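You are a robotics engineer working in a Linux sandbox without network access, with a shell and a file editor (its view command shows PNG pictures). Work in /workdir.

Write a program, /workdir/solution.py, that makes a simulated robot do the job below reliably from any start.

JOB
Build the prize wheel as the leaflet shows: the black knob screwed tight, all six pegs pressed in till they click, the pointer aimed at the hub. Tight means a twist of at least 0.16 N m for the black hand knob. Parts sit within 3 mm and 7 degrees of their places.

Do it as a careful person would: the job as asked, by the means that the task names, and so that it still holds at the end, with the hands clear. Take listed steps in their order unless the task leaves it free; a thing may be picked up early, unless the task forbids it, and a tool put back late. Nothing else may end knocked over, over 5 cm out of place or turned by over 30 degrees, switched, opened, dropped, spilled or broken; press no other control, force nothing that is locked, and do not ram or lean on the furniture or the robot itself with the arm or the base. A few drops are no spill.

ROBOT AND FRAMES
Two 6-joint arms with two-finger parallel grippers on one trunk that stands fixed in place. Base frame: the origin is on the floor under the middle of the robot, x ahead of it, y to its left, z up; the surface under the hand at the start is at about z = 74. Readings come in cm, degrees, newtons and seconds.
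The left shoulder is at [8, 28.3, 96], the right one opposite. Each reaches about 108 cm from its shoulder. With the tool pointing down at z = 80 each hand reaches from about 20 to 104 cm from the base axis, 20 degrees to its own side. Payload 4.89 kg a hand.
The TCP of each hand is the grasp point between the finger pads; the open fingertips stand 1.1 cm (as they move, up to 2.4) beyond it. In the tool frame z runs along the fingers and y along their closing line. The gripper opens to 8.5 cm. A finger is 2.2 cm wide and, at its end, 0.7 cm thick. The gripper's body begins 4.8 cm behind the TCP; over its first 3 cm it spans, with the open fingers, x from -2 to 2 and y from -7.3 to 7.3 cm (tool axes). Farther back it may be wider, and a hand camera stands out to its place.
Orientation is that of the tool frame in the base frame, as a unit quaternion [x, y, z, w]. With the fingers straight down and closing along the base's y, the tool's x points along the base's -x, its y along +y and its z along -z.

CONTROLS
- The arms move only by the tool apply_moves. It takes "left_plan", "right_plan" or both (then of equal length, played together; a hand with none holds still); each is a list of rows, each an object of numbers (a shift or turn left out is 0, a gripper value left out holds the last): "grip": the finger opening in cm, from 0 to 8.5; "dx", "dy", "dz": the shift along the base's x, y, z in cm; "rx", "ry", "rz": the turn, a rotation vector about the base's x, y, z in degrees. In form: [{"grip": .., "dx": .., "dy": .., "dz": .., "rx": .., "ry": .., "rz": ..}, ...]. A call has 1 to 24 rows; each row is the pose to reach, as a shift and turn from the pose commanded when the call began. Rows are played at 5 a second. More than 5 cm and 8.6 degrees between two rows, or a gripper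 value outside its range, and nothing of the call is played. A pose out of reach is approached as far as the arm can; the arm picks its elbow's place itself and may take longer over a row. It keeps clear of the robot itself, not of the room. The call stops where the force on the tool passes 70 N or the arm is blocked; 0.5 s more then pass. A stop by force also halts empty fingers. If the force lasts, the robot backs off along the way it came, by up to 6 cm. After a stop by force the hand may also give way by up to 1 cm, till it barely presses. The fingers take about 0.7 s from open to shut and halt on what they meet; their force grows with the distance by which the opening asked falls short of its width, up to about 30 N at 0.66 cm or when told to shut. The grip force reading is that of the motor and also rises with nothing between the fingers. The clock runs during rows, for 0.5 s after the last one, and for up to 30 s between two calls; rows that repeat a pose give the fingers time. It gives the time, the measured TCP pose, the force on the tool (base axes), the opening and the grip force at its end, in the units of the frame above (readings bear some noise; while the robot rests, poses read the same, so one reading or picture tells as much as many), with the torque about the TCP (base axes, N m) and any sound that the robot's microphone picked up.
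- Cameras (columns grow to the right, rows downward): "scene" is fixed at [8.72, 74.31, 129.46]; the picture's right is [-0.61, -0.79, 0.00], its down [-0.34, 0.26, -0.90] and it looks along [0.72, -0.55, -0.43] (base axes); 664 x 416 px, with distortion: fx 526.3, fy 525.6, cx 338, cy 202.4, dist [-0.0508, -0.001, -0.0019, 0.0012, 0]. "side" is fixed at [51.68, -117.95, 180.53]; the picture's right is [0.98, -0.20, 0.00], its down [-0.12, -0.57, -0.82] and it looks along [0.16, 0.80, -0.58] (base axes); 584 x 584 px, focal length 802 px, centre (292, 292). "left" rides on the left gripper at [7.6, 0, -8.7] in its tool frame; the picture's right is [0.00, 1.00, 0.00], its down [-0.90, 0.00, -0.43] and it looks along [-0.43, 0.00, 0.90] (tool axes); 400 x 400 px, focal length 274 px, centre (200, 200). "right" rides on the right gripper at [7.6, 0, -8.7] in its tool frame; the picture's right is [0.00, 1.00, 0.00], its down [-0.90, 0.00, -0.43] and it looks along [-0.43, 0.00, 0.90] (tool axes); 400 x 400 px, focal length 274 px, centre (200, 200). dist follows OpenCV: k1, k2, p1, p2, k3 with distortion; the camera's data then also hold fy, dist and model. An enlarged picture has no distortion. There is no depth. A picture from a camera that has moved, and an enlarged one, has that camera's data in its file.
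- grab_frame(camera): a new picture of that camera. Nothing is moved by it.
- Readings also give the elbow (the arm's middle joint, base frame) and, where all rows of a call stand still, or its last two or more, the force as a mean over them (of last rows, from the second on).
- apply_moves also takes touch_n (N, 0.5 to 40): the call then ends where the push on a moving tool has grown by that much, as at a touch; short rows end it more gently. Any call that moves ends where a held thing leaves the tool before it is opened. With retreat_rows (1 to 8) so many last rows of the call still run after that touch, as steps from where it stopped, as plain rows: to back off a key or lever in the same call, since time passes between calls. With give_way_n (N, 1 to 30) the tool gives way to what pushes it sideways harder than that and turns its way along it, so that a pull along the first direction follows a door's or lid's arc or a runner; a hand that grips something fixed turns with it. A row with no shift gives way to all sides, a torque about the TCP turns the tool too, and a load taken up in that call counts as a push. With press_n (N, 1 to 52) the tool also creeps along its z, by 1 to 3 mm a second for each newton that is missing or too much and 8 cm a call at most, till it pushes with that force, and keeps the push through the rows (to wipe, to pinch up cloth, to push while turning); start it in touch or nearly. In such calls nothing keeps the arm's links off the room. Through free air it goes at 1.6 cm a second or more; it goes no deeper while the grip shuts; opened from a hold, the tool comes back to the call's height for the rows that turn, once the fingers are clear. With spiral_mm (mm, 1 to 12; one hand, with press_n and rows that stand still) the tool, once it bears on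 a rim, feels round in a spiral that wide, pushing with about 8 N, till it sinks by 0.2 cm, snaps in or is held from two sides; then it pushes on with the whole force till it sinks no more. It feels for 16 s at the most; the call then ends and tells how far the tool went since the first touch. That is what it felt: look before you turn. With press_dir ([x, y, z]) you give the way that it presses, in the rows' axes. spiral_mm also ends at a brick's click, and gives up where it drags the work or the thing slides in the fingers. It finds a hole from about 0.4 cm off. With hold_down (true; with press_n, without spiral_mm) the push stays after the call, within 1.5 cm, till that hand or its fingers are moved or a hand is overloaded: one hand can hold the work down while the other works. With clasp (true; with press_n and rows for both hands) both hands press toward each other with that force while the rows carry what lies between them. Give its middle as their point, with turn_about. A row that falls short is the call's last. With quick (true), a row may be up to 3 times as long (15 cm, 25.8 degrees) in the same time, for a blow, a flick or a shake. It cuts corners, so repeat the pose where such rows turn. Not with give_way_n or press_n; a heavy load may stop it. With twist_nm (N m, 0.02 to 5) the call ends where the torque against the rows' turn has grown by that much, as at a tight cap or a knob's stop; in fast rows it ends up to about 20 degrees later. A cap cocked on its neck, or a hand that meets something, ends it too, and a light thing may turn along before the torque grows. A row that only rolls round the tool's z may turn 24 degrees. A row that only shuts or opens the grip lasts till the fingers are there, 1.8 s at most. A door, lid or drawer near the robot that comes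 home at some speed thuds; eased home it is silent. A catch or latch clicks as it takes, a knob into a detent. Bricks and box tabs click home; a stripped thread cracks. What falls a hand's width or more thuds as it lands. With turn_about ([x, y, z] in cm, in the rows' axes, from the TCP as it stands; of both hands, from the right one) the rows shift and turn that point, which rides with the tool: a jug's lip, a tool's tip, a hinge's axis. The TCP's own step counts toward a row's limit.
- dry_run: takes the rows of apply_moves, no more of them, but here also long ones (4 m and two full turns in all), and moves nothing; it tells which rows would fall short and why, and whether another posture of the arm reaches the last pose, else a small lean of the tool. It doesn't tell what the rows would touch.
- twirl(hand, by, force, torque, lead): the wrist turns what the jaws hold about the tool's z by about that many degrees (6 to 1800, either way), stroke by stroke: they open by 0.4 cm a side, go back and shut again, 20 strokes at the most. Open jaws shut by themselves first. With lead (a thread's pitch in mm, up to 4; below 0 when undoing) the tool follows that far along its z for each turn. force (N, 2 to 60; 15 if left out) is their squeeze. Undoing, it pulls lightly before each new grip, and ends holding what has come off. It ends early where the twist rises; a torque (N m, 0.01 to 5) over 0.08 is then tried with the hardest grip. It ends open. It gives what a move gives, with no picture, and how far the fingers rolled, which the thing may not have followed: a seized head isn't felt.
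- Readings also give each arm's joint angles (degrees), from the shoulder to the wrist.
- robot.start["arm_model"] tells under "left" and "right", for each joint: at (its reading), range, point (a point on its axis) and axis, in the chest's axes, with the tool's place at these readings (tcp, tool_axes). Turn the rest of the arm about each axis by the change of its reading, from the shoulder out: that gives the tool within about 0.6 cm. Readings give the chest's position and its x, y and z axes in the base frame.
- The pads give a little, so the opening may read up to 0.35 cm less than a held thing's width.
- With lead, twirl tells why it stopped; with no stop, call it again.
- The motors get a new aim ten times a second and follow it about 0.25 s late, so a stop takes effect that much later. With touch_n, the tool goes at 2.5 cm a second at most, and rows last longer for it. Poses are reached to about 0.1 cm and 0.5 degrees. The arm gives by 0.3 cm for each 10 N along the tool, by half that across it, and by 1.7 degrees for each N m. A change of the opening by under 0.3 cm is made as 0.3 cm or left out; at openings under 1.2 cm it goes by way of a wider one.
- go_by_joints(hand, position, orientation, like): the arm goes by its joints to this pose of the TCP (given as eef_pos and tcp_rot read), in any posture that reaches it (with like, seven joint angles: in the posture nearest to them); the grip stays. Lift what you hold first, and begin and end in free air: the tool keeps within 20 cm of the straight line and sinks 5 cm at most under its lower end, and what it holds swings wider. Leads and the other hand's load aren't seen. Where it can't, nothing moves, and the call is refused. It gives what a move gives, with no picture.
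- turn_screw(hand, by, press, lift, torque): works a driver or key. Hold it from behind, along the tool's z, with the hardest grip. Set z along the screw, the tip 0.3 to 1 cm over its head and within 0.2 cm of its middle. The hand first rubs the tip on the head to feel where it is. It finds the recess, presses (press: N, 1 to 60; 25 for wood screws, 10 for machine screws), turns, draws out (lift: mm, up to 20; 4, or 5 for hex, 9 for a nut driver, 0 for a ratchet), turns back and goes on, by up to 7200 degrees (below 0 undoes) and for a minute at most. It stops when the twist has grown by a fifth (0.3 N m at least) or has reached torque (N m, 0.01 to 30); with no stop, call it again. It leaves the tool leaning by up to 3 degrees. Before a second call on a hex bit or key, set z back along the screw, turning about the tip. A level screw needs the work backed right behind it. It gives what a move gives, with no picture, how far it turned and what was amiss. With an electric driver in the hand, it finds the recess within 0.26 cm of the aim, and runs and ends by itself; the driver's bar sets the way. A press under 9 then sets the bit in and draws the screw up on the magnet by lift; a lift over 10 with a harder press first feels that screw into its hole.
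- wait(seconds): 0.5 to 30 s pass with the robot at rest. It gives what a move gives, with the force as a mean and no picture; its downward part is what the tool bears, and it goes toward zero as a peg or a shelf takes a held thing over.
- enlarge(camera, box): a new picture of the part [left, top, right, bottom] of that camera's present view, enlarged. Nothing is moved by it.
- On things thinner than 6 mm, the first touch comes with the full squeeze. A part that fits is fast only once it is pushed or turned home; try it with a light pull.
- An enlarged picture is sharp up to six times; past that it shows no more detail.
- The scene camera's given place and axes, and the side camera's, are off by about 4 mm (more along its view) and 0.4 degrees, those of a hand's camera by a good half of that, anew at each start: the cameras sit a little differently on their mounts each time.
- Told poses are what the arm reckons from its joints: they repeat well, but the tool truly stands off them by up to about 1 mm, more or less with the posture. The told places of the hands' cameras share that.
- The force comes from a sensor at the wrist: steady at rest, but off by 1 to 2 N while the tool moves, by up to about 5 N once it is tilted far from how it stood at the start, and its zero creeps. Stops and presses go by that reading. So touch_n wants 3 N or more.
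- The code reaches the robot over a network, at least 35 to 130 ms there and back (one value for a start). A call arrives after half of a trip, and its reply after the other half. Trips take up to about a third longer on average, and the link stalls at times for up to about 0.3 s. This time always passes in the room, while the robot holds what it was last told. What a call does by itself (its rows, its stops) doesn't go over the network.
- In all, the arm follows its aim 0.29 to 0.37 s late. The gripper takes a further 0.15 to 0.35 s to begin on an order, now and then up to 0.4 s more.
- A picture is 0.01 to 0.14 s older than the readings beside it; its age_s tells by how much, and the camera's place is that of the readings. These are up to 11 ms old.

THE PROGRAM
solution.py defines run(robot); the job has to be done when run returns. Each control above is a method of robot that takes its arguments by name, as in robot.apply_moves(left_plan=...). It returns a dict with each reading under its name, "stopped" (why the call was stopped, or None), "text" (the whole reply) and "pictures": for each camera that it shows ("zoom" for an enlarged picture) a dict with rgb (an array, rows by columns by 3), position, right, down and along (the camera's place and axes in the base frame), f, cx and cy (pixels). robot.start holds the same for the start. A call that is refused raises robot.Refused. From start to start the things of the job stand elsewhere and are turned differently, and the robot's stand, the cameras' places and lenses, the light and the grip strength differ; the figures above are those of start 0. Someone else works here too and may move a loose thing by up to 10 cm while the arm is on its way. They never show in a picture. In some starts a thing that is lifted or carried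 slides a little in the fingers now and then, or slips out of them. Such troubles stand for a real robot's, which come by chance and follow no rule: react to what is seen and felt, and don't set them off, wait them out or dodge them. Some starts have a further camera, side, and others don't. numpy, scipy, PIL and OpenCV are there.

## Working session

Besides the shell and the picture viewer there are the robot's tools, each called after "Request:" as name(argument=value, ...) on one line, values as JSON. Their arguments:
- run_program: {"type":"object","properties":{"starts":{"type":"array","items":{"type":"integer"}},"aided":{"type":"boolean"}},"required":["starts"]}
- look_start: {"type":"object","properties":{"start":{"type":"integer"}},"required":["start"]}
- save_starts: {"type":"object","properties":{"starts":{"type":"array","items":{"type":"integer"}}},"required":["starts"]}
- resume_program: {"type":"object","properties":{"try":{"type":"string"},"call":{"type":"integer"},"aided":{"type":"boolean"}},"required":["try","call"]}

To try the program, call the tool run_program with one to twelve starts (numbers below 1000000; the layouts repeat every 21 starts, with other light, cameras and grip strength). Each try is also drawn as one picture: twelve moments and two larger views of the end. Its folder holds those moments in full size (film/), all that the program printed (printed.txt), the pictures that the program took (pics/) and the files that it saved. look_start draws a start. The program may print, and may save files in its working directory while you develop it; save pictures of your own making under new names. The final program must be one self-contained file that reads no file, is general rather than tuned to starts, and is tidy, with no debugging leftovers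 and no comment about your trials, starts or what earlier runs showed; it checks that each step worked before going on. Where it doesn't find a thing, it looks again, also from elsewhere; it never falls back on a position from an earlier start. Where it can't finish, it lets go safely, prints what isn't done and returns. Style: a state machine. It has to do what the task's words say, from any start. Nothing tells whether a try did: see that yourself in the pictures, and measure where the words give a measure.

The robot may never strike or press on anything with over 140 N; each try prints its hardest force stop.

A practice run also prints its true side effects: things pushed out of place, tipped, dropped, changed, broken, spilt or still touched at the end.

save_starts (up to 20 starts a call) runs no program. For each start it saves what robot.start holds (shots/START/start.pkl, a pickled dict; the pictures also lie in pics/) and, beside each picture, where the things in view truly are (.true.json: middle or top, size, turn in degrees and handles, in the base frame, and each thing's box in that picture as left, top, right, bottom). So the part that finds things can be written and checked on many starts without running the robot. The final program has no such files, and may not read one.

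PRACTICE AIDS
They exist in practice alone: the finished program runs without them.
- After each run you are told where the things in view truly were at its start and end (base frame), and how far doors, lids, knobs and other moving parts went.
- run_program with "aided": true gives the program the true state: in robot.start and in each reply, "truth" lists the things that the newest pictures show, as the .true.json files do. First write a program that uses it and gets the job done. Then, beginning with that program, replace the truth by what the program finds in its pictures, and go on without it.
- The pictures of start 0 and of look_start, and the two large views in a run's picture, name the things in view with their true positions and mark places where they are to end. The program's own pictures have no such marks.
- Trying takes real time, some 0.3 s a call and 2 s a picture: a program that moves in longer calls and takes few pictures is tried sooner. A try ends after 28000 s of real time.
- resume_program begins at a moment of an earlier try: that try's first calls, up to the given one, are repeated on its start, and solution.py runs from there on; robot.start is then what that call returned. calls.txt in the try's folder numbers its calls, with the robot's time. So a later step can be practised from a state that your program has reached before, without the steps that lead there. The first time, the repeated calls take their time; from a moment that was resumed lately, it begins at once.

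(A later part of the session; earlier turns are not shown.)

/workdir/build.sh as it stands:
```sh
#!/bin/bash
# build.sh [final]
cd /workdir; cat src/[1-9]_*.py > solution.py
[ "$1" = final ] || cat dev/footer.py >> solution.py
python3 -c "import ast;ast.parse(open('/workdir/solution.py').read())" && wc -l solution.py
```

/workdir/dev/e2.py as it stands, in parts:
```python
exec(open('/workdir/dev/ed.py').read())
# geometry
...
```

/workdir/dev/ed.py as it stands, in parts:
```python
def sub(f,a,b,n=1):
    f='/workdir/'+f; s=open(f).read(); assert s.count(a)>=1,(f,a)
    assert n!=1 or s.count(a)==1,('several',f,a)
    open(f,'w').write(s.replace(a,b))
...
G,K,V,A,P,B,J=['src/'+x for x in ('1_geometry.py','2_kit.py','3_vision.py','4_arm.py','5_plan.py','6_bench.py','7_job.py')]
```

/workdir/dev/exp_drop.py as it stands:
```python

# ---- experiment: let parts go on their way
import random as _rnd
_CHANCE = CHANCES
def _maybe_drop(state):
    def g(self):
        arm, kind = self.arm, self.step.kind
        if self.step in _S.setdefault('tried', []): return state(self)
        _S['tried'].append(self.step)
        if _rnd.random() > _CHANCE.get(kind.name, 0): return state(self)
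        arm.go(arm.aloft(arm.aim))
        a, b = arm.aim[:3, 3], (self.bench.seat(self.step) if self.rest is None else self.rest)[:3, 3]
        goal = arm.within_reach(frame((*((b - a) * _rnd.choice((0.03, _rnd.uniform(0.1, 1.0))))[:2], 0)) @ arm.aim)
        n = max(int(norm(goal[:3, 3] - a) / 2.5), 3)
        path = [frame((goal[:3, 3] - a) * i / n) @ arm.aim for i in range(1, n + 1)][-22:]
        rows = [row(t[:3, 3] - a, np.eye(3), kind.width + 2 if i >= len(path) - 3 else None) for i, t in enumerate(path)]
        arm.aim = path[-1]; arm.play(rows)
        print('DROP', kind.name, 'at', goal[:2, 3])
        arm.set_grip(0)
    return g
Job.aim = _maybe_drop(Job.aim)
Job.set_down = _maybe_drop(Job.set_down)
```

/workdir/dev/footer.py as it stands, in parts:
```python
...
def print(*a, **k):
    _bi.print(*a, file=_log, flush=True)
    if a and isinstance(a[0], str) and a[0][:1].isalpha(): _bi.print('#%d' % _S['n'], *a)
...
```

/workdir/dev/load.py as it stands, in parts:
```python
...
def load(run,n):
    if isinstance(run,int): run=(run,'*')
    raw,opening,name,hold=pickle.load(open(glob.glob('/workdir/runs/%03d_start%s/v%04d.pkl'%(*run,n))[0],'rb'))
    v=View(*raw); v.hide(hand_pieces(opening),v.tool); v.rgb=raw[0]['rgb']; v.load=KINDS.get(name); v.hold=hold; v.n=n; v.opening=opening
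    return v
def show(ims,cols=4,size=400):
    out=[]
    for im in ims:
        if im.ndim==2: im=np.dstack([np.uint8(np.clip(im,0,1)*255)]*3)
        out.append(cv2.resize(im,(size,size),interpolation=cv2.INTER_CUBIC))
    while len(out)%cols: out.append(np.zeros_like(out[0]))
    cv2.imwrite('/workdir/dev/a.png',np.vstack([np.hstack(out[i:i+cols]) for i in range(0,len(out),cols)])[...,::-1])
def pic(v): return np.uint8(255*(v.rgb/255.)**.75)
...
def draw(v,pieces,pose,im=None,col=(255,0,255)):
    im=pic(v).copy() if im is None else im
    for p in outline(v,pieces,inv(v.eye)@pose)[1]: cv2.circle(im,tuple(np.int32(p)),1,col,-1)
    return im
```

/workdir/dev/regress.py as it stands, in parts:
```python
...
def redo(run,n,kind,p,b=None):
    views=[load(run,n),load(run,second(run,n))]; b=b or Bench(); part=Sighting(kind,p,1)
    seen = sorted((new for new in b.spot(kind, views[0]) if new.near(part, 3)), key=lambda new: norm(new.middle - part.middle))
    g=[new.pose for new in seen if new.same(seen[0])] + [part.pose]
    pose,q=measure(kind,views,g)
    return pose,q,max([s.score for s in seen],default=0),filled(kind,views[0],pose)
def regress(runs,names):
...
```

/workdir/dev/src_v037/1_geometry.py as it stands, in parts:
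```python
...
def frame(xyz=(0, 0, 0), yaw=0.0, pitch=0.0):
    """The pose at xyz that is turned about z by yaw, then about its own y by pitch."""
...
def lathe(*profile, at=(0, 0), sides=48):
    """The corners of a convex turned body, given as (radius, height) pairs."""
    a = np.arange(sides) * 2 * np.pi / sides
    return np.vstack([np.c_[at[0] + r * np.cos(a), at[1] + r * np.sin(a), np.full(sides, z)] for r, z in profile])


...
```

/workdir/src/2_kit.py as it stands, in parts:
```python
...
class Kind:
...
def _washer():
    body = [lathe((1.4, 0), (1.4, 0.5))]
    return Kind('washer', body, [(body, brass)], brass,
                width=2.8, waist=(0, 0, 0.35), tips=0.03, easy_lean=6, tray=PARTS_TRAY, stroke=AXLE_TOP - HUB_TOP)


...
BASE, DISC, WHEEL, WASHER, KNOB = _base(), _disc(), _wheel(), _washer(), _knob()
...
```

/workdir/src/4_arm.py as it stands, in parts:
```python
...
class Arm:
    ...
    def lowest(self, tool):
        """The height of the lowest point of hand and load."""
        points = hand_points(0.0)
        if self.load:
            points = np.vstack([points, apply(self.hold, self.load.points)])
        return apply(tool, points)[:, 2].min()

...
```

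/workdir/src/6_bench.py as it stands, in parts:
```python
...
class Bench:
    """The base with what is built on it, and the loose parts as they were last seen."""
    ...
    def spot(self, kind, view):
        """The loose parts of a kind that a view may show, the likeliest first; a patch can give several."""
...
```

```bash
cd /workdir && sed -n '/#602 /,/#622 /p' runs/039_start90/log.txt; cat dev/load.py; cat dev/mkdrop.sh
```

```text
   #602 t1230 l  [44.03 46.01 26.04 y26.6 l0.4] F[-0.6 -0.6 -0.5] T[0.13, -0.11, -0.04] o8.53  
   #603 t1234 r  [84.25 -20.02 13.78 y6.2 l0.0] F[0.  0.2 0.1] T[-0.04, -0.01, -0.01] o6.51  
      fit v604 beech q0.98 [ 0.02  0.    0.    0.   -0.    0.21]
        -> [83.43 -18.43 3.24 y-63.5 t73.5]
   #605 t1236 r  [83.88 -19.43 9.38 y41.6 l-0.1] F[-0.1  0.7 -0.3] T[-0.11, -0.02, 0.01] o6.51  
   #606 t1238 r  [83.89 -19.43 7.88 y41.6 l-0.1] F[-0.2  0.3 -0.3] T[-0.04, -0.04, 0.01] o6.51  
   #607 t1240 r {'touch_n': 8} [83.94 -19.44 4.86 y41.6 l-0.1] F[-0.1  1.1  2.9] T[-0.19, -0.05, 0.0] o6.56  
   #608 t1242 r  [84.03 -19.48 5.17 y41.5 l0.1] F[ 0.3 -0.2  7.1] T[-0.24, -0.11, 0.01] o5.24  
   #609 t1244 r  [83.90 -19.46 6.92 y41.5 l0.0] F[-0.1  0.5 -0.9] T[-0.06, -0.04, 0.0] o5.24  
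== set_down post  cpu 102
   #610 t1249 r  [67.96 -1.61 13.42 y-12.5 l0.2] F[ 0.4  0.  -0.4] T[0.0, 0.02, 0.0] o5.24  
   #611 t1251 r  [66.08 0.51 5.89 y-18.8 l-0.1] F[-0.2 -0.2 -0.6] T[0.01, -0.04, 0.0] o5.24  
   #612 t1254 r {'touch_n': 5} [66.08 0.55 2.96 y-18.6 l-0.0] F[0.1 0.4 0.3] T[-0.06, 0.01, 0.02] o4.08 STOP stopped in row 9 (right hand): the held thing left the tool; the commanded pose is now the measured one 
set_down: the post slipped out of the fingers
== recover post  cpu 102
   #613 t1258 r {'touch_n': 7} [66.04 0.56 12.72 y-18.8 l0.0] F[-0.1  0.5 -0.5] T[-0.07, -0.03, -0.01] o0.00  ['heard: thud']
   #614 t1259 r {'touch_n': 7} [66.08 0.57 12.74 y-18.8 l-0.0] F[ 0.3  0.1 -0.5] T[-0.01, 0.03, 0.0] o0.00  
   #615 t1262 r  [66.05 0.53 23.02 y24.7 l0.2] F[ 0.2  0.5 -0.5] T[-0.07, 0.01, 0.0] o8.53  
   #617 t1264 r  [79.35 5.99 21.91 y24.6 l4.8] F[-0.3 -0.4 -0.3] T[0.07, -0.07, 0.0] o8.53  
      fit v618 painted q0.89 [ 0.02 -0.02  0.    0.   -0.    0.  ]
        -> [80.39 9.20 2.80 y-73.2 t0.0]
      fit v618 off_cloth q1.00 [ 0.02 -0.02  0.   -0.   -0.    0.01]
        -> [80.34 9.17 0.00 y-70.8 t0.0]
      fit v618 off_cloth q1.00 [ 0.02 -0.02  0.   -0.   -0.    1.16]
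        -> [80.34 9.17 0.00 y-70.8 t0.0]
   #619 t1267 r  [80.50 7.86 18.72 y95.9 l5.0] F[-0.1  0.2  0.2] T[-0.02, -0.05, -0.01] o8.53  
== choose post  cpu 104
== find post  cpu 104
   #624 t1273 r  [58.39 -24.82 23.11 y22.0 l2.4] F[ 0.   0.5 -0.3] T[-0.06, -0.01, 0.0] o8.53  
   #625 t1277 r  [43.99 -46.02 26.02 y-26.3 l0.0] F[ 0.4  0.9 -0.1] T[-0.12, 0.04, 0.0] o8.53  
   #626 t1280 l  [75.00 35.99 23.01 y6.3 l0.2] F[-0.1 -0.6 -0.2] T[0.12, -0.03, -0.02] o8.53  
   #628 t1283 l  [44.02 45.99 26.03 y26.5 l0.1] F[ 0.3 -1.1  0.1] T[0.17, -0.01, -0.01] o8.53  
   #629 t1288 r  [76.03 -17.98 23.04 y8.4 l0.1] F[ 0.   0.8 -0.1] T[-0.13, -0.03, 0.0] o8.53  
   #631 t1292 r  [44.00 -45.96 26.02 y-26.5 l0.1] F[ 0.3  0.7 -0.2] T[-0.09, 0.01, -0.01] o8.53  
   #632 t1297 l  [77.96 7.97 23.01 y-15.5 l0.3] F[-0.8 -0.7  0.1] T[0.1, -0.14, -0.03] o8.53  
   #634 t1301 l  [88.00 45.05 23.03 y11.7 l0.3] F[-0.6 -0.7  0.2] T[0.12, -0.09, -0.02] o8.53  
   #636 t1304 l  [88.02 14.98 22.99 y-9.1 l0.2] F[-0.7 -0.5  0. ] T[0.09, -0.11, -0.02] o8.53  
   #638 t1309 l  [44.03 46.01 26.01 y26.5 l-0.0] F[-0.2 -1.1 -0.5] T[0.17, -0.04, -0.01] o8.53  
   #639 t1314 r  [88.02 -15.01 23.00 y9.1 l0.1] F[ 0.2  0.3 -0.2] T[-0.05, 0.01, 0.01] o8.53  
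   #641 t1317 r  [62.00 -14.98 23.01 y13.3 l0.0] F[ 0.2  0.6 -0.3] T[-0.09, 0.01, 0.01] o8.53  
   #643 t1321 r  [44.01 -45.99 26.00 y-26.6 l0.0] F[ 0.   0.9 -0.3] T[-0.12, -0.03, 0.0] o8.53  
   #644 t1325 l  [62.06 15.03 23.03 y-13.1 l0.2] F[-0.1 -1.3  0.1] T[0.19, -0.03, -0.02] o8.53  
   #646 t1328 l  [61.98 45.06 23.06 y17.0 l0.3] F[-0.3 -0.9 -0.2] T[0.15, -0.05, -0.05] o8.53  
   #648 t1331 l  [74.99 62.00 23.03 y27.0 l-0.1] F[-0.2 -1.2 -0.5] T[0.2, -0.08, -0.04] o8.53  
   #650 t1334 l  [44.00 46.00 26.02 y26.5 l0.1] F[-0.1 -1.1 -0.7] T[0.17, -0.02, -0.02] o8.53  
   #651 t1336 r  [75.01 -42.01 22.94 y-11.4 l0.0] F[-0.1  0.4 -0.1] T[-0.06, -0.03, 0.0] o8.53  
find: the post is nowhere to be seen
== recover post  cpu 106
   #653 t1338 r {'touch_n': 7} [75.02 -42.01 22.99 y-11.5 l0.1] F[0.1 0.3 0. ] T[-0.05, -0.01, 0.01] o8.53  
   #654 t1339 r  [75.02 -42.01 22.99 y-11.5 l0.1] F[-0.1  0.4 -0.2] T[-0.07, -0.04, 0.0] o8.53  
   #656 t1343 r  [79.39 6.04 21.84 y24.1 l4.9] F[-0.1  0.3 -0.4] T[-0.04, -0.05, 0.01] o8.53  
      fit v657 painted q0.85 [-0.01  0.02  0.    0.   -0.   -0.  ]
        -> [80.38 9.22 2.80 y-73.3 t0.0]
      fit v657 off_cloth q1.00 [-0.01  0.04  0.   -0.   -0.   -0.14]
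        -> [80.33 9.21 0.00 y-71.0 t0.0]
      fit v657 off_cloth q1.00 [-0.01  0.04  0.   -0.   -0.    1.02]
        -> [80.33 9.21 0.00 y-71.0 t0.0]
   #658 t1345 r  [79.23 8.68 18.77 y26.0 l5.0] F[ 0.   0.3 -0.4] T[-0.03, -0.03, 0.01] o8.53  
== choose post  cpu 107
== find post  cpu 107
   #663 t1351 r  [49.81 -36.90 24.83 y-17.9 l0.7] F[ 0.   0.8 -0.1] T[-0.12, -0.02, 0.0] o8.53  
   #664 t1352 r  [44.03 -45.99 26.06 y-26.5 l0.0] F[ 0.3  0.9 -0.3] T[-0.14, 0.03, 0.0] o8.53  
   #665 t1355 l  [75.01 35.99 23.00 y6.3 l0.2] F[-0.2 -0.6  0.6] T[0.09, -0.06, -0.01] o8.53  
   #667 t1359 l  [43.99 46.01 26.04 y26.3 l0.1] F[ 0.  -1.1 -1.2] T[0.17, -0.01, -0.04] o8.53  
   #668 t1363 r  [76.04 -17.97 23.03 y8.4 l-0.0] F[-0.4  0.3 -0.3] T[-0.05, -0.07, 0.0] o8.53  
   #670 t1367 r  [44.04 -45.99 26.05 y-26.6 l-0.0] F[ 0.7  1.1 -0.4] T[-0.14, 0.07, 0.0] o8.53  
   #671 t1372 l  [78.02 8.01 22.99 y-15.4 l0.2] F[ 0.3 -0.8 -0.1] T[0.11, 0.02, -0.02] o8.53  
   #673 t1376 l  [88.01 45.04 23.02 y11.8 l0.1] F[-0.2 -1.2 -0.2] T[0.18, -0.05, -0.02] o8.53  
   #675 t1379 l  [88.02 15.00 23.01 y-9.4 l0.1] F[-0.6 -0.7  0.5] T[0.1, -0.1, -0.05] o8.53  
   #677 t1384 l  [44.02 45.97 26.00 y26.2 l0.2] F[-0.3 -1.1 -0.2] T[0.17, -0.07, -0.02] o8.53  
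   #678 t1389 r  [88.02 -15.01 22.97 y9.2 l-0.4] F[ 0.3  0.4 -0.3] T[-0.06, 0.0, 0.01] o8.53  
   #680 t1392 r  [62.00 -15.04 23.03 y13.3 l0.0] F[ 0.1  0.6 -0.6] T[-0.07, 0.0, -0.01] o8.53  
   #682 t1396 r  [43.96 -46.03 26.00 y-26.5 l0.1] F[ 0.3  0.7 -0.6] T[-0.1, 0.03, 0.0] o8.53  
   #683 t1400 l  [62.04 14.99 23.06 y-13.3 l0.2] F[-0.5 -0.5 -0.1] T[0.09, -0.1, -0.01] o8.53  
   #685 t1404 l  [62.06 45.04 23.05 y16.9 l0.2] F[-0.5 -0.7  0. ] T[0.1, -0.12, -0.03] o8.53  
   #687 t1406 l  [75.04 62.03 22.99 y26.9 l-0.1] F[-0.5 -0.7  0.2] T[0.1, -0.08, -0.02] o8.53  
   #689 t1409 l  [44.04 46.00 26.05 y26.3 l0.1] F[-0.2 -0.4  0.2] T[0.06, -0.06, -0.04] o8.53  
   #690 t1412 r  [75.06 -41.97 23.01 y-11.3 l0.0] F[-0.6  1.  -0.2] T[-0.15, -0.1, 0.0] o8.53  
find: the post is nowhere to be seen
== recover post  cpu 109
   #692 t1413 r {'touch_n': 7} [75.06 -41.98 22.99 y-11.3 l-0.1] F[-0.3  0.8 -0.2] T[-0.12, -0.06, 0.0] o8.53  
   #693 t1414 r  [75.06 -41.98 22.99 y-11.3 l-0.1] F[-0.4  0.5 -0.3] T[-0.08, -0.08, 0.01] o8.53  
   #695 t1418 r  [79.38 6.02 21.91 y24.5 l5.0] F[ 0.1  0.1 -0.4] T[0.0, -0.02, 0.0] o8.53  
      fit v696 painted q0.83 [-0.01 -0.01  0.    0.   -0.   -0.  ]
        -> [80.37 9.22 2.80 y-73.3 t0.0]
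      fit v696 off_cloth q1.00 [-0.01 -0.01  0.   -0.   -0.    0.1 ]
        -> [80.32 9.19 0.00 y-70.9 t0.0]
      fit v696 off_cloth q1.00 [-0.01 -0.01  0.   -0.   -0.    1.12]
        -> [80.32 9.19 0.00 y-70.9 t0.0]
   #697 t1423 r  [78.83 9.87 18.71 y156.1 l-6.5] F[-0.2  0.2 -0.3] T[-0.02, -0.07, 0.02] o8.53  
== choose post  cpu 110
== find post  cpu 110
   #702 t1429 r  [61.80 -17.42 22.27 y66.9 l-3.2] F[-0.1  1.  -0.6] T[-0.14, -0.03, 0.02] o8.53  
   #703 t1434 r  [44.83 -44.67 25.78 y-22.3 l-0.2] F[0.1 0.8 0. ] T[-0.12, -0.01, 0.0] o8.53  
   #704 t1435 r  [44.02 -45.96 26.04 y-26.7 l-0.2] F[0.1 0.9 0.1] T[-0.12, -0.02, -0.01] o8.53  
   #705 t1438 l  [75.01 35.97 22.97 y6.3 l0.0] F[-0.6 -1.2  0.3] T[0.17, -0.09, -0.04] o8.53  
   #707 t1442 l  [44.01 45.99 26.03 y26.5 l0.0] F[-0.2 -0.8  0.2] T[0.13, -0.05, -0.03] o8.53  
   #708 t1446 r  [76.02 -17.99 23.03 y8.1 l-0.1] F[ 0.2  0.6 -0.2] T[-0.08, -0.01, 0.0] o8.53  
   #710 t1450 r  [43.98 -46.03 25.96 y-26.5 l0.2] F[ 0.4  1.1 -0.4] T[-0.15, 0.03, 0.0] o8.53  
   #711 t1455 l  [78.03 7.98 23.05 y-15.3 l-0.0] F[-0.4 -0.4 -0.2] T[0.09, -0.09, -0.04] o8.53  
   #713 t1459 l  [88.09 45.02 23.00 y11.3 l0.1] F[-0.7 -1.8 -0.2] T[0.28, -0.13, -0.02] o8.53  
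   #715 t1462 l  [88.02 14.97 23.04 y-9.4 l0.1] F[-0.6 -1.3  0.5] T[0.19, -0.09, -0.03] o8.53  
   #717 t1467 l  [43.98 45.99 26.00 y26.5 l0.3] F[-0.5 -0.8  0.3] T[0.12, -0.1, -0.02] o8.53  
   #718 t1472 r  [88.01 -15.01 22.99 y9.4 l-0.0] F[-0.2  0.5 -0.5] T[-0.1, -0.06, 0.0] o8.53  
   #720 t1475 r  [62.04 -15.00 23.03 y13.2 l0.1] F[ 0.3  1.  -0.4] T[-0.14, 0.03, 0.0] o8.53  
   #722 t1479 r  [44.04 -46.02 26.02 y-26.5 l0.2] F[-0.2  1.1 -0.5] T[-0.16, -0.05, 0.0] o8.53  
   #723 t1483 l  [62.01 14.97 23.00 y-13.3 l0.0] F[-0.4 -1.2  0.2] T[0.19, -0.07, -0.03] o8.53  
   #725 t1487 l  [61.98 44.99 23.05 y16.7 l0.4] F[-0.5 -1.  -0.4] T[0.16, -0.09, -0.06] o8.53  
   #727 t1489 l  [74.95 62.03 23.00 y26.9 l0.2] F[-0.3 -1.3  0.2] T[0.19, -0.05, -0.04] o8.53  
   #729 t1492 l  [44.02 46.03 25.99 y26.4 l0.3] F[-0.7 -1.1 -0.4] T[0.19, -0.12, -0.03] o8.53  
   #730 t1495 r  [74.99 -41.97 23.00 y-11.3 l-0.0] F[-0.5  0.8  0. ] T[-0.14, -0.09, 0.0] o8.53  
find: the post is nowhere to be seen
== leave post  cpu 113
   #732 t1498 r  [44.02 -46.00 26.00 y-26.2 l-0.2] F[ 0.3  0.4 -0.8] T[-0.07, 0.02, -0.01] o8.53  
not done: post, pointer
import pickle, glob, sys
exec(''.join(open(f).read() for f in sorted(glob.glob('/workdir/src/[1-9]_*.py'))))
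np.set_printoptions(precision=2,suppress=True,linewidth=200)
KINDS={k.name:k for k in (BASE,DISC,WHEEL,WASHER,KNOB,PEG,POST,POINTER)}
def load(run,n):
    if isinstance(run,int): run=(run,'*')
    raw,opening,name,hold=pickle.load(open(glob.glob('/workdir/runs/%03d_start%s/v%04d.pkl'%(*run,n))[0],'rb'))
    v=View(*raw); v.hide(hand_pieces(opening),v.tool); v.rgb=raw[0]['rgb']; v.load=KINDS.get(name); v.hold=hold; v.n=n; v.opening=opening
    return v
def show(ims,cols=4,size=400):
    out=[]
    for im in ims:
        if im.ndim==2: im=np.dstack([np.uint8(np.clip(im,0,1)*255)]*3)
        out.append(cv2.resize(im,(size,size),interpolation=cv2.INTER_CUBIC))
    while len(out)%cols: out.append(np.zeros_like(out[0]))
    cv2.imwrite('/workdir/dev/a.png',np.vstack([np.hstack(out[i:i+cols]) for i in range(0,len(out),cols)])[...,::-1])
def pic(v): return np.uint8(255*(v.rgb/255.)**.75)
def P(pose): return '[%.2f %.2f %.2f y%.1f t%.1f]' % (*pose[:3, 3], yaw_of(pose), tilt_of(pose))
def draw(v,pieces,pose,im=None,col=(255,0,255)):
    im=pic(v).copy() if im is None else im
    for p in outline(v,pieces,inv(v.eye)@pose)[1]: cv2.circle(im,tuple(np.int32(p)),1,col,-1)
    return im
#!/bin/bash
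cd /workdir; ./build.sh; sed "s/CHANCES/$1/" dev/exp_drop.py >> solution.py
```

```bash
cd /workdir && sed -n '/#116 /,/#160 /p' runs/039_start91/log.txt; sed -n '/#312 /,/#330 /p' runs/039_start91/log.txt; ls runs/039_start91/pics | head -80 | tr '\n' ' '
```

```text
   #116 t189 r  [84.72 -13.50 12.79 y75.2 l0.1] F[-0.1 -0.9 -0.7] T[0.14, -0.02, 0.02] o4.80  
DROP washer at [ 84.77 -13.5 ]
   #117 t191 r  [84.72 -13.51 12.80 y75.2 l0.1] F[-0.1 -0.7 -0.7] T[0.11, -0.01, 0.0] o0.00  
aim: the washer slipped out of the fingers
== recover washer  cpu 16
   #118 t192 r {'touch_n': 7} [84.72 -13.51 12.80 y75.2 l0.1] F[-0.3 -0.8 -0.5] T[0.13, -0.04, 0.02] o0.00  
   #119 t195 r  [84.71 -13.50 23.00 y10.7 l0.2] F[-0.1 -0.1 -1.6] T[0.01, -0.03, -0.01] o8.52  
   #121 t197 r  [80.35 -1.58 21.97 y19.5 l0.1] F[-0.3  0.2  0.1] T[-0.03, -0.04, 0.02] o8.52  
      fit v122 painted q1.00 [ 0.02  0.02  0.    0.   -0.    0.  ]
        -> [80.70 0.94 2.80 y-96.2 t0.0]
      fit v122 off_cloth q1.00 [ 0.03  0.01  0.   -0.    0.   -0.22]
        -> [80.65 0.90 0.00 y-96.3 t0.0]
      fit v122 off_cloth q1.00 [ 0.03  0.01  0.   -0.    0.   -0.25]
        -> [80.65 0.90 0.00 y-96.3 t0.0]
   #123 t200 r  [80.66 0.95 18.79 y91.0 l-0.0] F[-0.3  0.1  0.6] T[-0.02, -0.03, 0.01] o8.52  
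== choose washer  cpu 20
== find washer  cpu 20
   #128 t207 r  [89.33 -18.55 15.05 y77.7 l-0.0] F[-0.1  0.7 -0.6] T[-0.11, -0.02, 0.0] o8.52  
   #130 t209 r  [82.50 -17.02 15.10 y77.7 l0.0] F[-0.6  0.1 -0.7] T[-0.02, -0.09, 0.01] o8.52  
      measure v129 washer 2 guesses -> [85.94 -17.76 2.05 y-0.0 t0.0] q0.93
   chose [85.94 -17.76 2.05 y-0.0 t0.0] 1.00 of ['86,-18,2.1:1.00']
== plan washer  cpu 21
== drag washer  cpu 21
   #132 t212 r  [85.94 -17.80 6.33 y30.0 l-0.1] F[0.2 0.4 0.1] T[-0.05, 0.04, 0.01] o0.00  
   #133 t215 r {'touch_n': 4} [85.98 -17.78 4.94 y30.0 l0.0] F[-0.1  0.  -0.3] T[-0.02, -0.03, 0.02] o0.00 STOP stopped in row 9 (right hand): touch 
   #134 t218 r {'press_n': 4} [83.11 -16.97 4.22 y30.0 l0.0] F[0.1 0.3 0.3] T[-0.05, 0.0, 0.01] o0.00  
drag: the washer was hemmed in
== recover washer  cpu 21
   #135 t223 r {'touch_n': 7} [83.06 -16.99 12.75 y30.0 l0.0] F[-0.6  0.2 -1. ] T[-0.04, -0.08, -0.01] o0.00  
   #136 t225 r  [83.06 -16.99 22.97 y8.5 l0.2] F[ 0.3  0.2 -1.3] T[-0.02, 0.03, 0.01] o8.52  
   #138 t227 r  [80.36 -1.58 21.99 y19.5 l-0.1] F[ 0.1  0.1 -0.4] T[0.0, 0.0, 0.01] o8.52  
      fit v139 painted q1.00 [-0.01  0.01  0.    0.   -0.    0.  ]
        -> [80.68 0.95 2.80 y-96.2 t0.0]
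      fit v139 off_cloth q1.00 [-0.01  0.01 -0.   -0.    0.   -0.01]
        -> [80.64 0.90 0.00 y-96.3 t0.0]
      fit v139 off_cloth q1.00 [-0.01  0.01 -0.   -0.    0.   -0.26]
        -> [80.64 0.90 -0.00 y-96.3 t0.0]
   #140 t230 r  [80.61 0.95 18.77 y-49.0 l-0.3] F[ 0.3 -0.5  0. ] T[0.09, 0.03, 0.01] o8.52  
== choose washer  cpu 27
== find washer  cpu 27
   #145 t238 r  [81.97 -19.48 13.06 y-62.4 l0.0] F[ 0.1  1.4 -0.2] T[-0.2, 0.03, 0.01] o8.52  
   #147 t240 r  [88.14 -16.21 13.06 y-62.4 l0.1] F[-0.6 -0.3 -1.3] T[0.04, -0.09, 0.01] o8.52  
      measure v146 washer 2 guesses -> [84.81 -17.50 0.53 y3.7 t28.9] q0.59
   chose [85.08 -17.81 0.00 y0.0 t0.0] 0.84 of []
== find washer  cpu 29
   #150 t246 r  [43.99 -45.97 25.97 y-26.5 l0.2] F[ 0.   0.5 -0.2] T[-0.06, 0.02, 0.02] o8.52  
   #151 t249 l  [75.02 36.00 22.93 y5.8 l-0.1] F[-0.9  0.1  0.1] T[0.0, -0.14, 0.02] o8.52  
   #153 t253 l  [65.79 50.05 13.09 y-48.4 l-0.2] F[-0.1 -0.3  0.5] T[0.08, -0.03, -0.02] o8.52  
   #155 t255 l  [71.05 54.77 13.03 y-48.4 l-0.2] F[-0.4 -0.5 -0.2] T[0.08, -0.09, -0.02] o8.52  
      measure v154 washer 2 guesses -> [68.72 51.71 -0.18 y-1.9 t21.5] q0.54
   chose [68.42 52.39 0.00 y0.0 t0.0] 0.60 of ['77,55,0.0:0.57', '69,57,0.0:0.61']
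== find washer  cpu 30
   #158 t257 l  [66.06 54.85 13.08 y-44.2 l0.0] F[0.1 0.4 0.5] T[-0.05, 0.02, 0.0] o8.52  
   #160 t259 l  [70.98 59.93 13.06 y-44.3 l0.0] F[-0.6 -0.7  0.6] T[0.1, -0.09, -0.01] o8.52  
000_left.json 000_left.png 000_right.json 000_right.png 000_scene.json 000_scene.png 000_side.json 000_side.png 003_left.json 003_left.png 004_left.json 004_left.png 008_right.json 008_right.png 009_right.json 009_right.png 012_zoom.json 012_zoom.png 014_zoom.json 014_zoom.png 016_zoom.json 016_zoom.png 019_zoom.json 019_zoom.png 021_zoom.json 021_zoom.png 024_zoom.json 024_zoom.png 026_zoom.json 026_zoom.png 030_zoom.json 030_zoom.png 032_zoom.json 032_zoom.png 035_zoom.json 035_zoom.png 037_zoom.json 037_zoom.png 040_zoom.json 040_zoom.png 042_zoom.json 042_zoom.png 045_zoom.json 045_zoom.png 047_left.json 047_left.png 048_left.json 048_left.png 051_left.json 051_left.png 053_zoom.json 053_zoom.png 056_zoom.json 056_zoom.png 057_left.json 057_left.png 059_zoom.json 059_zoom.png 072_left.json 072_left.png 074_left.json 074_left.png 077_zoom.json 077_zoom.png 079_zoom.json 079_zoom.png 080_left.json 080_left.png 083_zoom.json 083_zoom.png 090_left.json 090_left.png 098_left.json 098_left.png 101_zoom.json 101_zoom.png 103_zoom.json 103_zoom.png 104_left.json 104_left.png 
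```

```bash
cd /workdir && cat > /tmp/a.py <<'E'
exec(open('/workdir/dev/load.py').read())
vs=[load((39,91),n) for n in (120,129,131,137,146,148,149,322)]
show([pic(v) for v in vs])
E
python3 /tmp/a.py; cat dev/regress.py; cat dev/footer.py
```

```text
exec(open('/workdir/dev/load.py').read())
import re,os,time
def second(run,n):
    k=n+1
    while not glob.glob('/workdir/runs/%03d_start%d/v%04d.pkl'%(*run,k)): k+=1
    return k
def redo(run,n,kind,p,b=None):
    views=[load(run,n),load(run,second(run,n))]; b=b or Bench(); part=Sighting(kind,p,1)
    seen = sorted((new for new in b.spot(kind, views[0]) if new.near(part, 3)), key=lambda new: norm(new.middle - part.middle))
    g=[new.pose for new in seen if new.same(seen[0])] + [part.pose]
    pose,q=measure(kind,views,g)
    return pose,q,max([s.score for s in seen],default=0),filled(kind,views[0],pose)
def regress(runs,names):
    bad=0;tot=0;sc=[]
    for f in sorted(glob.glob('/workdir/runs/'+runs+'_*/log.txt')):
        d=os.path.dirname(f); run=tuple(int(x) for x in re.findall(r'(\d+)_start(\d+)',d)[0])
        for m in re.finditer(r'measure v(\d+) (%s) \d+ guesses -> \[(\S+) (\S+) (\S+) y(\S+) t(\S+)\] q(\S+)'%names,open(f).read()):
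            n=int(m[1]); kind=KINDS[m[2]]; x,y,z,yaw,t,q=map(float,m.groups()[2:])
            if q<0.6: continue
            old=frame((x,y,z),yaw,t); p,q2,s,fl=redo(run,n,kind,old); tot+=1; sc.append((s,fl))
            if norm(p[:3,3]-old[:3,3])>0.05 or abs(tilt_of(p)-t)>3 or q2<q-0.1 or fl<.6: print(run,n,kind.name,P(old),q,'->',P(p),'%.2f spot %.2f fill %.2f'%(q2,s,fl)); bad+=1
    print(bad,tot,np.percentile(sc,[0,10,50],axis=0))


# ======================= development logging =======================
import time as _time, traceback as _tb, pickle as _pk, sys as _sys
np.set_printoptions(precision=2, suppress=True, linewidth=220)
_S = {'n': 0, 'truth': {}, 'pic': 0}
import builtins as _bi
_log = open('log.txt', 'w')
def print(*a, **k):
    _bi.print(*a, file=_log, flush=True)
    if a and isinstance(a[0], str) and a[0][:1].isalpha(): _bi.print('#%d' % _S['n'], *a)
def _p(pose): return '[%.2f %.2f %.2f y%.1f t%.1f]' % (*pose[:3, 3], yaw_of(pose), tilt_of(pose))
def _t(pose): return '[%.2f %.2f %.2f y%.1f l%.1f]' % (*pose[:3, 3], yaw_of(pose), lean_of(pose))
_call = Arm.call
def call(self, control, **a):
    try: return _call(self, control, **a)
    finally: _logcall(self, a)
def _logcall(self, a):
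    _S['n'] += 1; R = self.reading; r = R['stopped']
    extra = [l for l in R['text'].split('\n') if l.strip() and not l.startswith(('left_', 'right_', 'chest', 'time_s', 'left joints', 'right joints', 'stopped in', 'truth'))]
    o = {k: v for k, v in a.items() if not k.endswith('_plan') and k != 'press_dir'}
    print('   #%d t%.0f %s %s %s F%s T%s o%.2f %s %s' % (_S['n'], R['time_s'], self.name[0], o or '', _t(self.pose), self.force, R[self.name + '_torque'], self.opening, ('STOP ' + r[:330].replace('the force on the tool changed by as much as was asked; the commanded pose now lies on the row\'s line, as far along as the tool got', 'touch')) if r else '', extra or ''))
Arm.call = call
_View = View.__init__
def vinit(self, picture, *a):
    _View(self, picture, *a); self.rgb = picture['rgb']; _S['n'] += 1; self.n = _S['n']
    self.raw = ({k: picture[k] for k in ('rgb', 'f', 'cx', 'cy')}, *a)
View.__init__ = vinit
_look = Arm.look
def look(self, *a):
    v = _look(self, *a)
    _pk.dump((v.raw, self.opening, self.load and self.load.name, self.hold), open('v%04d.pkl' % v.n, 'wb'))
    return v
Arm.look = look
_fit = fit
def fit(marks, views, place, spread, reach=12, values=None):
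    v, q = _fit(marks, views, place, spread, reach, values)
    if _S.get('quiet'): return v, q
    for view in views:
        im = cv2.resize(np.uint8(255 * (view.rgb / 255.) ** .75), None, fx=1.5, fy=1.5, interpolation=cv2.INTER_CUBIC)
        for pieces, colour in marks:
            t = trace(view, pieces, None, place(v, view), 3); px = view.pixels(apply(place(v, view), t.points)); g = t.gaps(place(v, view))
            for p, w, gg in zip(px, t.weights, g): cv2.circle(im, tuple(np.int32(p * 1.5)), 1, (0, 255, 0) if w > .5 and abs(gg) < 2 else (255, 0, 0), -1)
        _S['pic'] += 1; cv2.imwrite('f%04d_%03d_%s_%02d.jpg' % (view.n, _S['pic'], marks[0][1].__name__, q * 99), im[..., ::-1])
    print('      fit v%d %s q%.2f' % (views[0].n, marks[0][1].__name__, q), v)
    return v, q
_refine = refine
def refine(*a, **k):
    p, q = _refine(*a, **k); _S.get('quiet') or print('        ->', _p(p)); return p, q
def _wrap(name):
    f = getattr(Job, name)
    def g(self):
        print('== %s %s  cpu %.0f' % (name, self.step.kind.name if self.step else '', _time.process_time()))
        r = f(self)
        if name == 'survey': print('   base', _p(self.bench.base)); [print('   ', s.kind.name, _p(s.pose), '%.2f' % s.score) for s in self.bench.loose]
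        if name == 'find': print('   chose', _p(self.part.pose), '%.2f' % self.part.score, 'of', ['%.0f,%.0f,%.1f:%.2f' % (*s.pose[:3, 3], s.score) for s in self.bench.sightings(self.step.kind)])
        if name == 'plan' and self.grasp: print('   grasp', self.grasp.arm.name, _t(self.grasp.tool), '%.1f' % self.grasp.cost, self.grasp.snug, self.rest is not None and _p(self.rest))
        if name == 'calibrate': print('   tables', [a.table for a in self.arms])
        return r
    setattr(Job, name, g)
for _s in State:
    if hasattr(Job, _s.name.lower()): _wrap(_s.name.lower())
_gap = Job.gap
def gap(self):
    g = _gap(self)
    if _S.get('gap') != _S['n']: print('      gap %.2f' % g)
    _S['gap'] = _S['n']; return g
Job.gap = gap
_aim = Job.aim
def aim(self):
    arm = self.arm; kind = arm.load
    try:
        return _aim(self)
    finally:
        tr = arm.robot.last.get('truth')
        if tr and arm.load:
            tr = tr['things'] if isinstance(tr, dict) else tr
            mid = apply(arm.pose @ arm.hold, (-.36 if kind is POINTER else 0, 0, (kind.top + kind.bottom) / 2)) + (0, 0, 74)
            t = min((t for t in tr if 'centre' in t), key=lambda t: norm(np.array(t['centre']) - mid) + 50 * (kind.name not in t['name']))
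            d = arm.pose[:3, :3].T @ (np.array(t['centre']) - mid)
            print('      HOLD v%d %s true offset' % (_S['n'], kind.name), d, 'yaw', t.get('yaw'), 'tilt', t.get('tilt'), 'SLID' if norm(d) > .2 else '')
Job.aim = aim
_measure = measure
def measure(kind, views, guesses):
    _S['quiet'] = True
    p, q = _measure(kind, views, guesses); _S['quiet'] = False
    print('      measure v%d %s %d guesses -> %s q%.2f' % (views[0].n, kind.name, len(guesses), _p(p), q)); return p, q
class _Robot:
    def __init__(self, robot): self.r, self.start, self.Refused, self.last = robot, robot.start, robot.Refused, robot.start
    def __getattr__(self, name):
        def f(**k):
            self.last = getattr(self.r, name)(**k); return self.last
        return f
def run(robot):
    robot = _Robot(robot)
    try:
        Job(robot).run()
    except Exception:
        print(' ' + _tb.format_exc()); print('CRASH', _tb.format_exc().strip().split('\n')[-1])
```

View /workdir/dev/a.png

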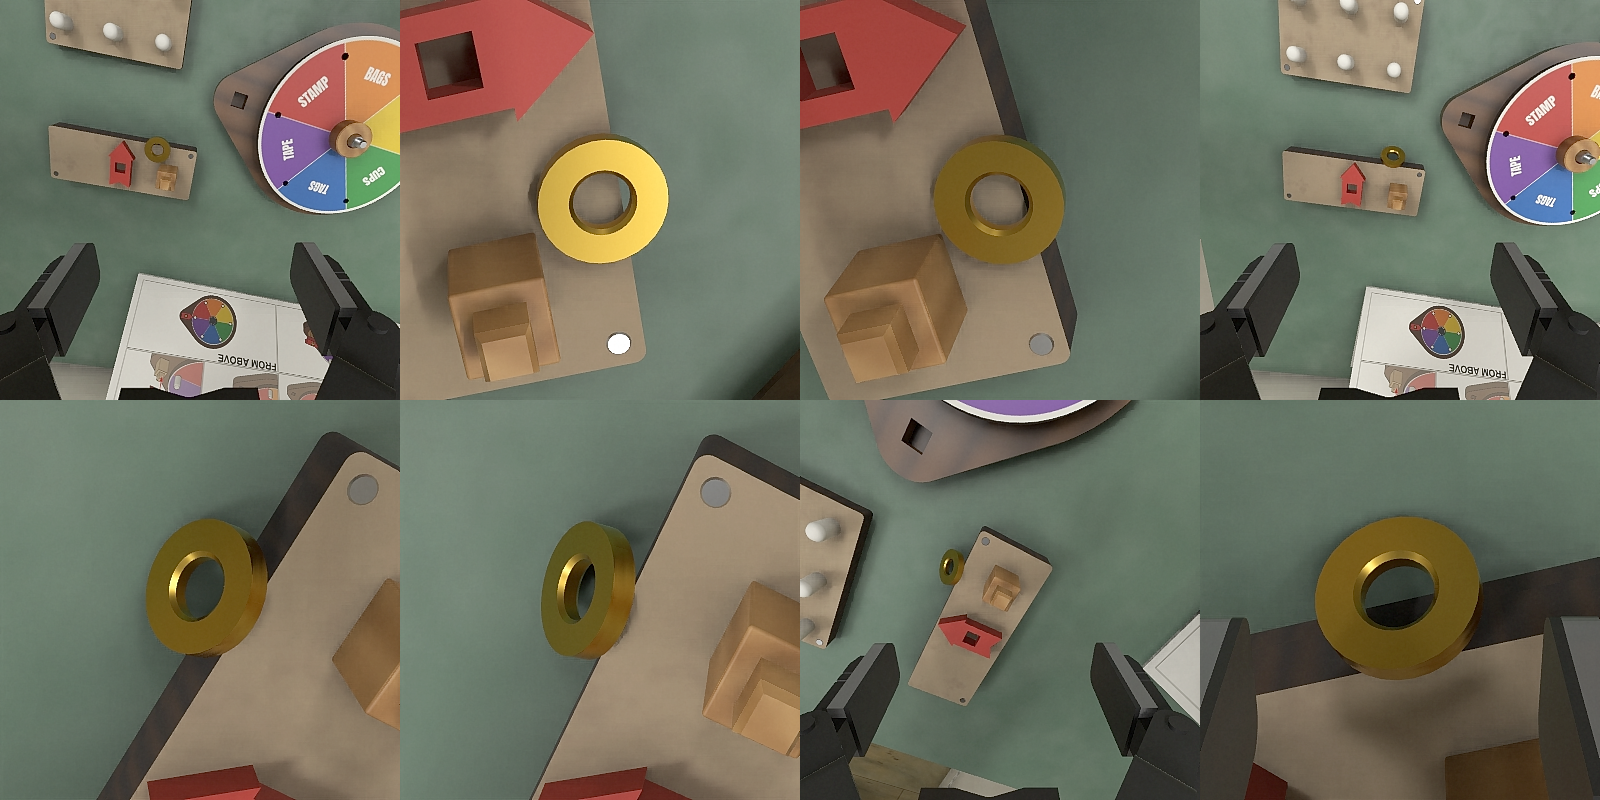

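```bash
cd /workdir && cp -r src dev/src_v039 && cat dev/ed.py && cat > /tmp/e.py <<'E'
exec(open('/workdir/dev/ed.py').read())
sub(K,"""    body = [lathe((1.4, 0), (1.4, 0.5))]
    return Kind('washer', body, [(body, brass)], brass,
""","""    \"\"\"After a fall it can lean on a tray, or stand on its edge.\"\"\"
    body = [lathe((1.4, 0), (1.4, 0.5))]
    return Kind('washer', body, [(body, brass)], brass, tuple((tilt, [(body, brass)]) for tilt in (50, 90)), stands=True,
""")
E
python3 /tmp/e.py; cat > /tmp/a.py <<'E'
exec(open('/workdir/dev/regress.py').read())
b=Bench()
ims=[]
for n in (137,149):
    v=load((39,91),n)
    print(n,[(P(s.pose),round(s.score,2)) for s in b.spot(WASHER,v)])
p,q,s,f=redo((39,91),146,WASHER,frame((85.08,-17.81,0)))
print(P(p),q,s,f, WASHER.lowest(p))
for n in (146,148,322,405):
    ims.append(draw(load((39,91),n),WASHER.solid,p))
show(ims)
E
python3 /tmp/a.py
```

```text
def sub(f,a,b,n=1):
    f='/workdir/'+f; s=open(f).read(); assert s.count(a)>=1,(f,a)
    assert n!=1 or s.count(a)==1,('several',f,a)
    open(f,'w').write(s.replace(a,b))
def between(f,a,b,new):
    f='/workdir/'+f; s=open(f).read(); i=s.index(a); j=s.index(b,i) if b else len(s); open(f,'w').write(s[:i]+new+s[j:])
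G,K,V,A,P,B,J=['src/'+x for x in ('1_geometry.py','2_kit.py','3_vision.py','4_arm.py','5_plan.py','6_bench.py','7_job.py')]
137 [('[84.99 -17.33 -0.00 y0.0 t0.0]', np.float64(0.81)), ('[84.84 -17.26 1.07 y-150.0 t50.0]', np.float64(0.75)), ('[84.85 -17.36 1.40 y-180.0 t90.0]', np.float64(0.56))]
149 [('[84.88 -17.31 1.07 y-170.0 t50.0]', np.float64(0.73)), ('[84.71 -17.71 0.00 y0.0 t0.0]', np.float64(0.65)), ('[84.56 -17.41 1.40 y40.0 t90.0]', np.float64(0.55))]
[84.87 -17.31 1.18 y-178.9 t56.0] 0.96428573 0.9037421741605008 0.8310370787762341 0.023929629802785346
```

View /workdir/dev/a.png

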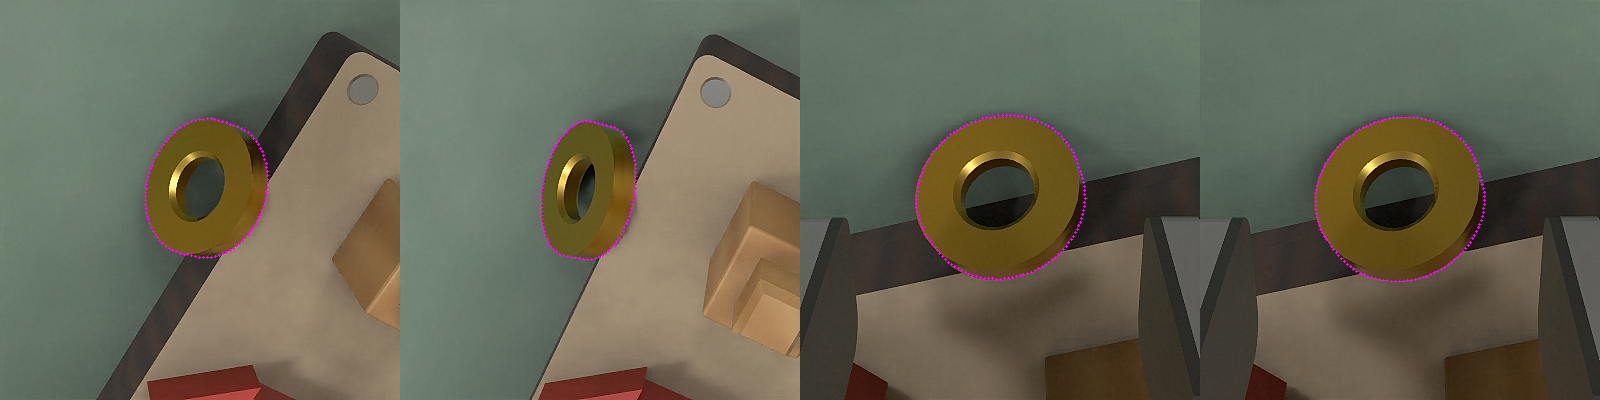

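```bash
cd /workdir && cat > /tmp/a.py <<'E'
exec(open('/workdir/dev/regress.py').read())
regress('03[3-9]','washer')
E
time python3 /tmp/a.py; cat dev/exp_drop.py; grep -n "" runs/039_start91/calls.txt | sed -n 130,150p
```

```text
(35, 55) 133 washer [89.64 -7.57 1.01 y17.4 t57.7] 0.62 -> [89.84 -7.31 1.18 y178.6 t57.7] 0.98 spot 0.86 fill 0.86
(35, 58) 145 washer [88.27 -2.61 3.34 y6.0 t73.8] 0.94 -> [88.45 -2.87 3.12 y126.3 t50.0] 0.61 spot 0.85 fill 0.88
(35, 58) 284 washer [88.55 -2.77 2.84 y-10.4 t46.1] 0.63 -> [88.45 -2.85 3.06 y124.6 t46.1] 0.65 spot 0.86 fill 0.87
(35, 58) 418 washer [88.46 -2.80 2.95 y-10.6 t46.7] 0.63 -> [88.41 -2.85 3.07 y124.4 t46.7] 0.62 spot 0.83 fill 0.86
(36, 61) 144 washer [83.76 -2.97 2.05 y0.0 t0.0] 0.9 -> [83.76 -2.97 2.05 y-0.0 t0.0] 0.90 spot 0.75 fill 0.54
(36, 67) 141 washer [83.46 -17.25 3.17 y0.0 t0.0] 0.98 -> [83.51 -17.07 3.12 y-99.9 t50.0] 0.91 spot 0.92 fill 0.78
(39, 90) 137 washer [81.34 -0.91 2.05 y0.0 t0.0] 0.91 -> [81.34 -0.91 2.05 y-0.0 t0.0] 0.91 spot 0.75 fill 0.58
(39, 90) 175 washer [80.25 -1.26 2.05 y0.0 t0.0] 0.83 -> [80.25 -1.26 2.05 y-0.0 t0.0] 0.83 spot 0.77 fill 0.52
(39, 91) 229 washer [84.79 -17.03 0.46 y-7.8 t40.7] 0.6 -> [84.87 -17.36 1.17 y173.2 t55.6] 0.97 spot 0.78 fill 0.86
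(39, 91) 314 washer [84.67 -17.34 1.03 y1.1 t17.3] 0.72 -> [84.87 -17.33 1.07 y177.4 t50.0] 0.99 spot 0.91 fill 0.80
(39, 91) 397 washer [84.66 -17.37 1.05 y1.1 t17.6] 0.71 -> [84.87 -17.36 1.07 y177.5 t50.0] 1.00 spot 0.91 fill 0.80
11 104 [[0.75 0.52]
 [0.86 0.76]
 [0.96 0.78]]

# ---- experiment: let parts go on their way
import random as _rnd
_CHANCE = CHANCES
def _maybe_drop(state):
    def g(self):
        arm, kind = self.arm, self.step.kind
        if self.step in _S.setdefault('tried', []): return state(self)
        _S['tried'].append(self.step)
        if _rnd.random() > _CHANCE.get(kind.name, 0): return state(self)
        arm.go(arm.aloft(arm.aim))
        a, b = arm.aim[:3, 3], (self.bench.seat(self.step) if self.rest is None else self.rest)[:3, 3]
        goal = arm.within_reach(frame((*((b - a) * _rnd.choice((0.03, _rnd.uniform(0.1, 1.0))))[:2], 0)) @ arm.aim)
        n = max(int(norm(goal[:3, 3] - a) / 2.5), 3)
        path = [frame((goal[:3, 3] - a) * i / n) @ arm.aim for i in range(1, n + 1)][-22:]
        rows = [row(t[:3, 3] - a, np.eye(3), kind.width + 2 if i >= len(path) - 3 else None) for i, t in enumerate(path)]
        arm.aim = path[-1]; arm.play(rows)
        print('DROP', kind.name, 'at', goal[:2, 3])
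        arm.set_grip(0)
    return g
Job.aim = _maybe_drop(Job.aim)
Job.set_down = _maybe_drop(Job.set_down)
130:130 207.4 s apply_moves
131:131 207.4 s enlarge
132:132 208.7 s apply_moves
133:133 208.8 s enlarge
134:134 212.5 s apply_moves
135:135 215.0 s apply_moves
136:136 218.3 s apply_moves
137:137 222.8 s apply_moves
138:138 224.8 s apply_moves
139:139 224.9 s grab_frame
140:140 227.0 s apply_moves
141:141 227.1 s grab_frame
142:142 230.4 s apply_moves
143:143 230.4 s enlarge
144:144 230.5 s enlarge
145:145 230.6 s enlarge
146:146 230.7 s enlarge
147:147 238.2 s apply_moves
148:148 238.3 s enlarge
149:149 239.6 s apply_moves
150:150 239.6 s enlarge
real	1m48.081s
user	1m47.448s
sys	0m0.547s
```

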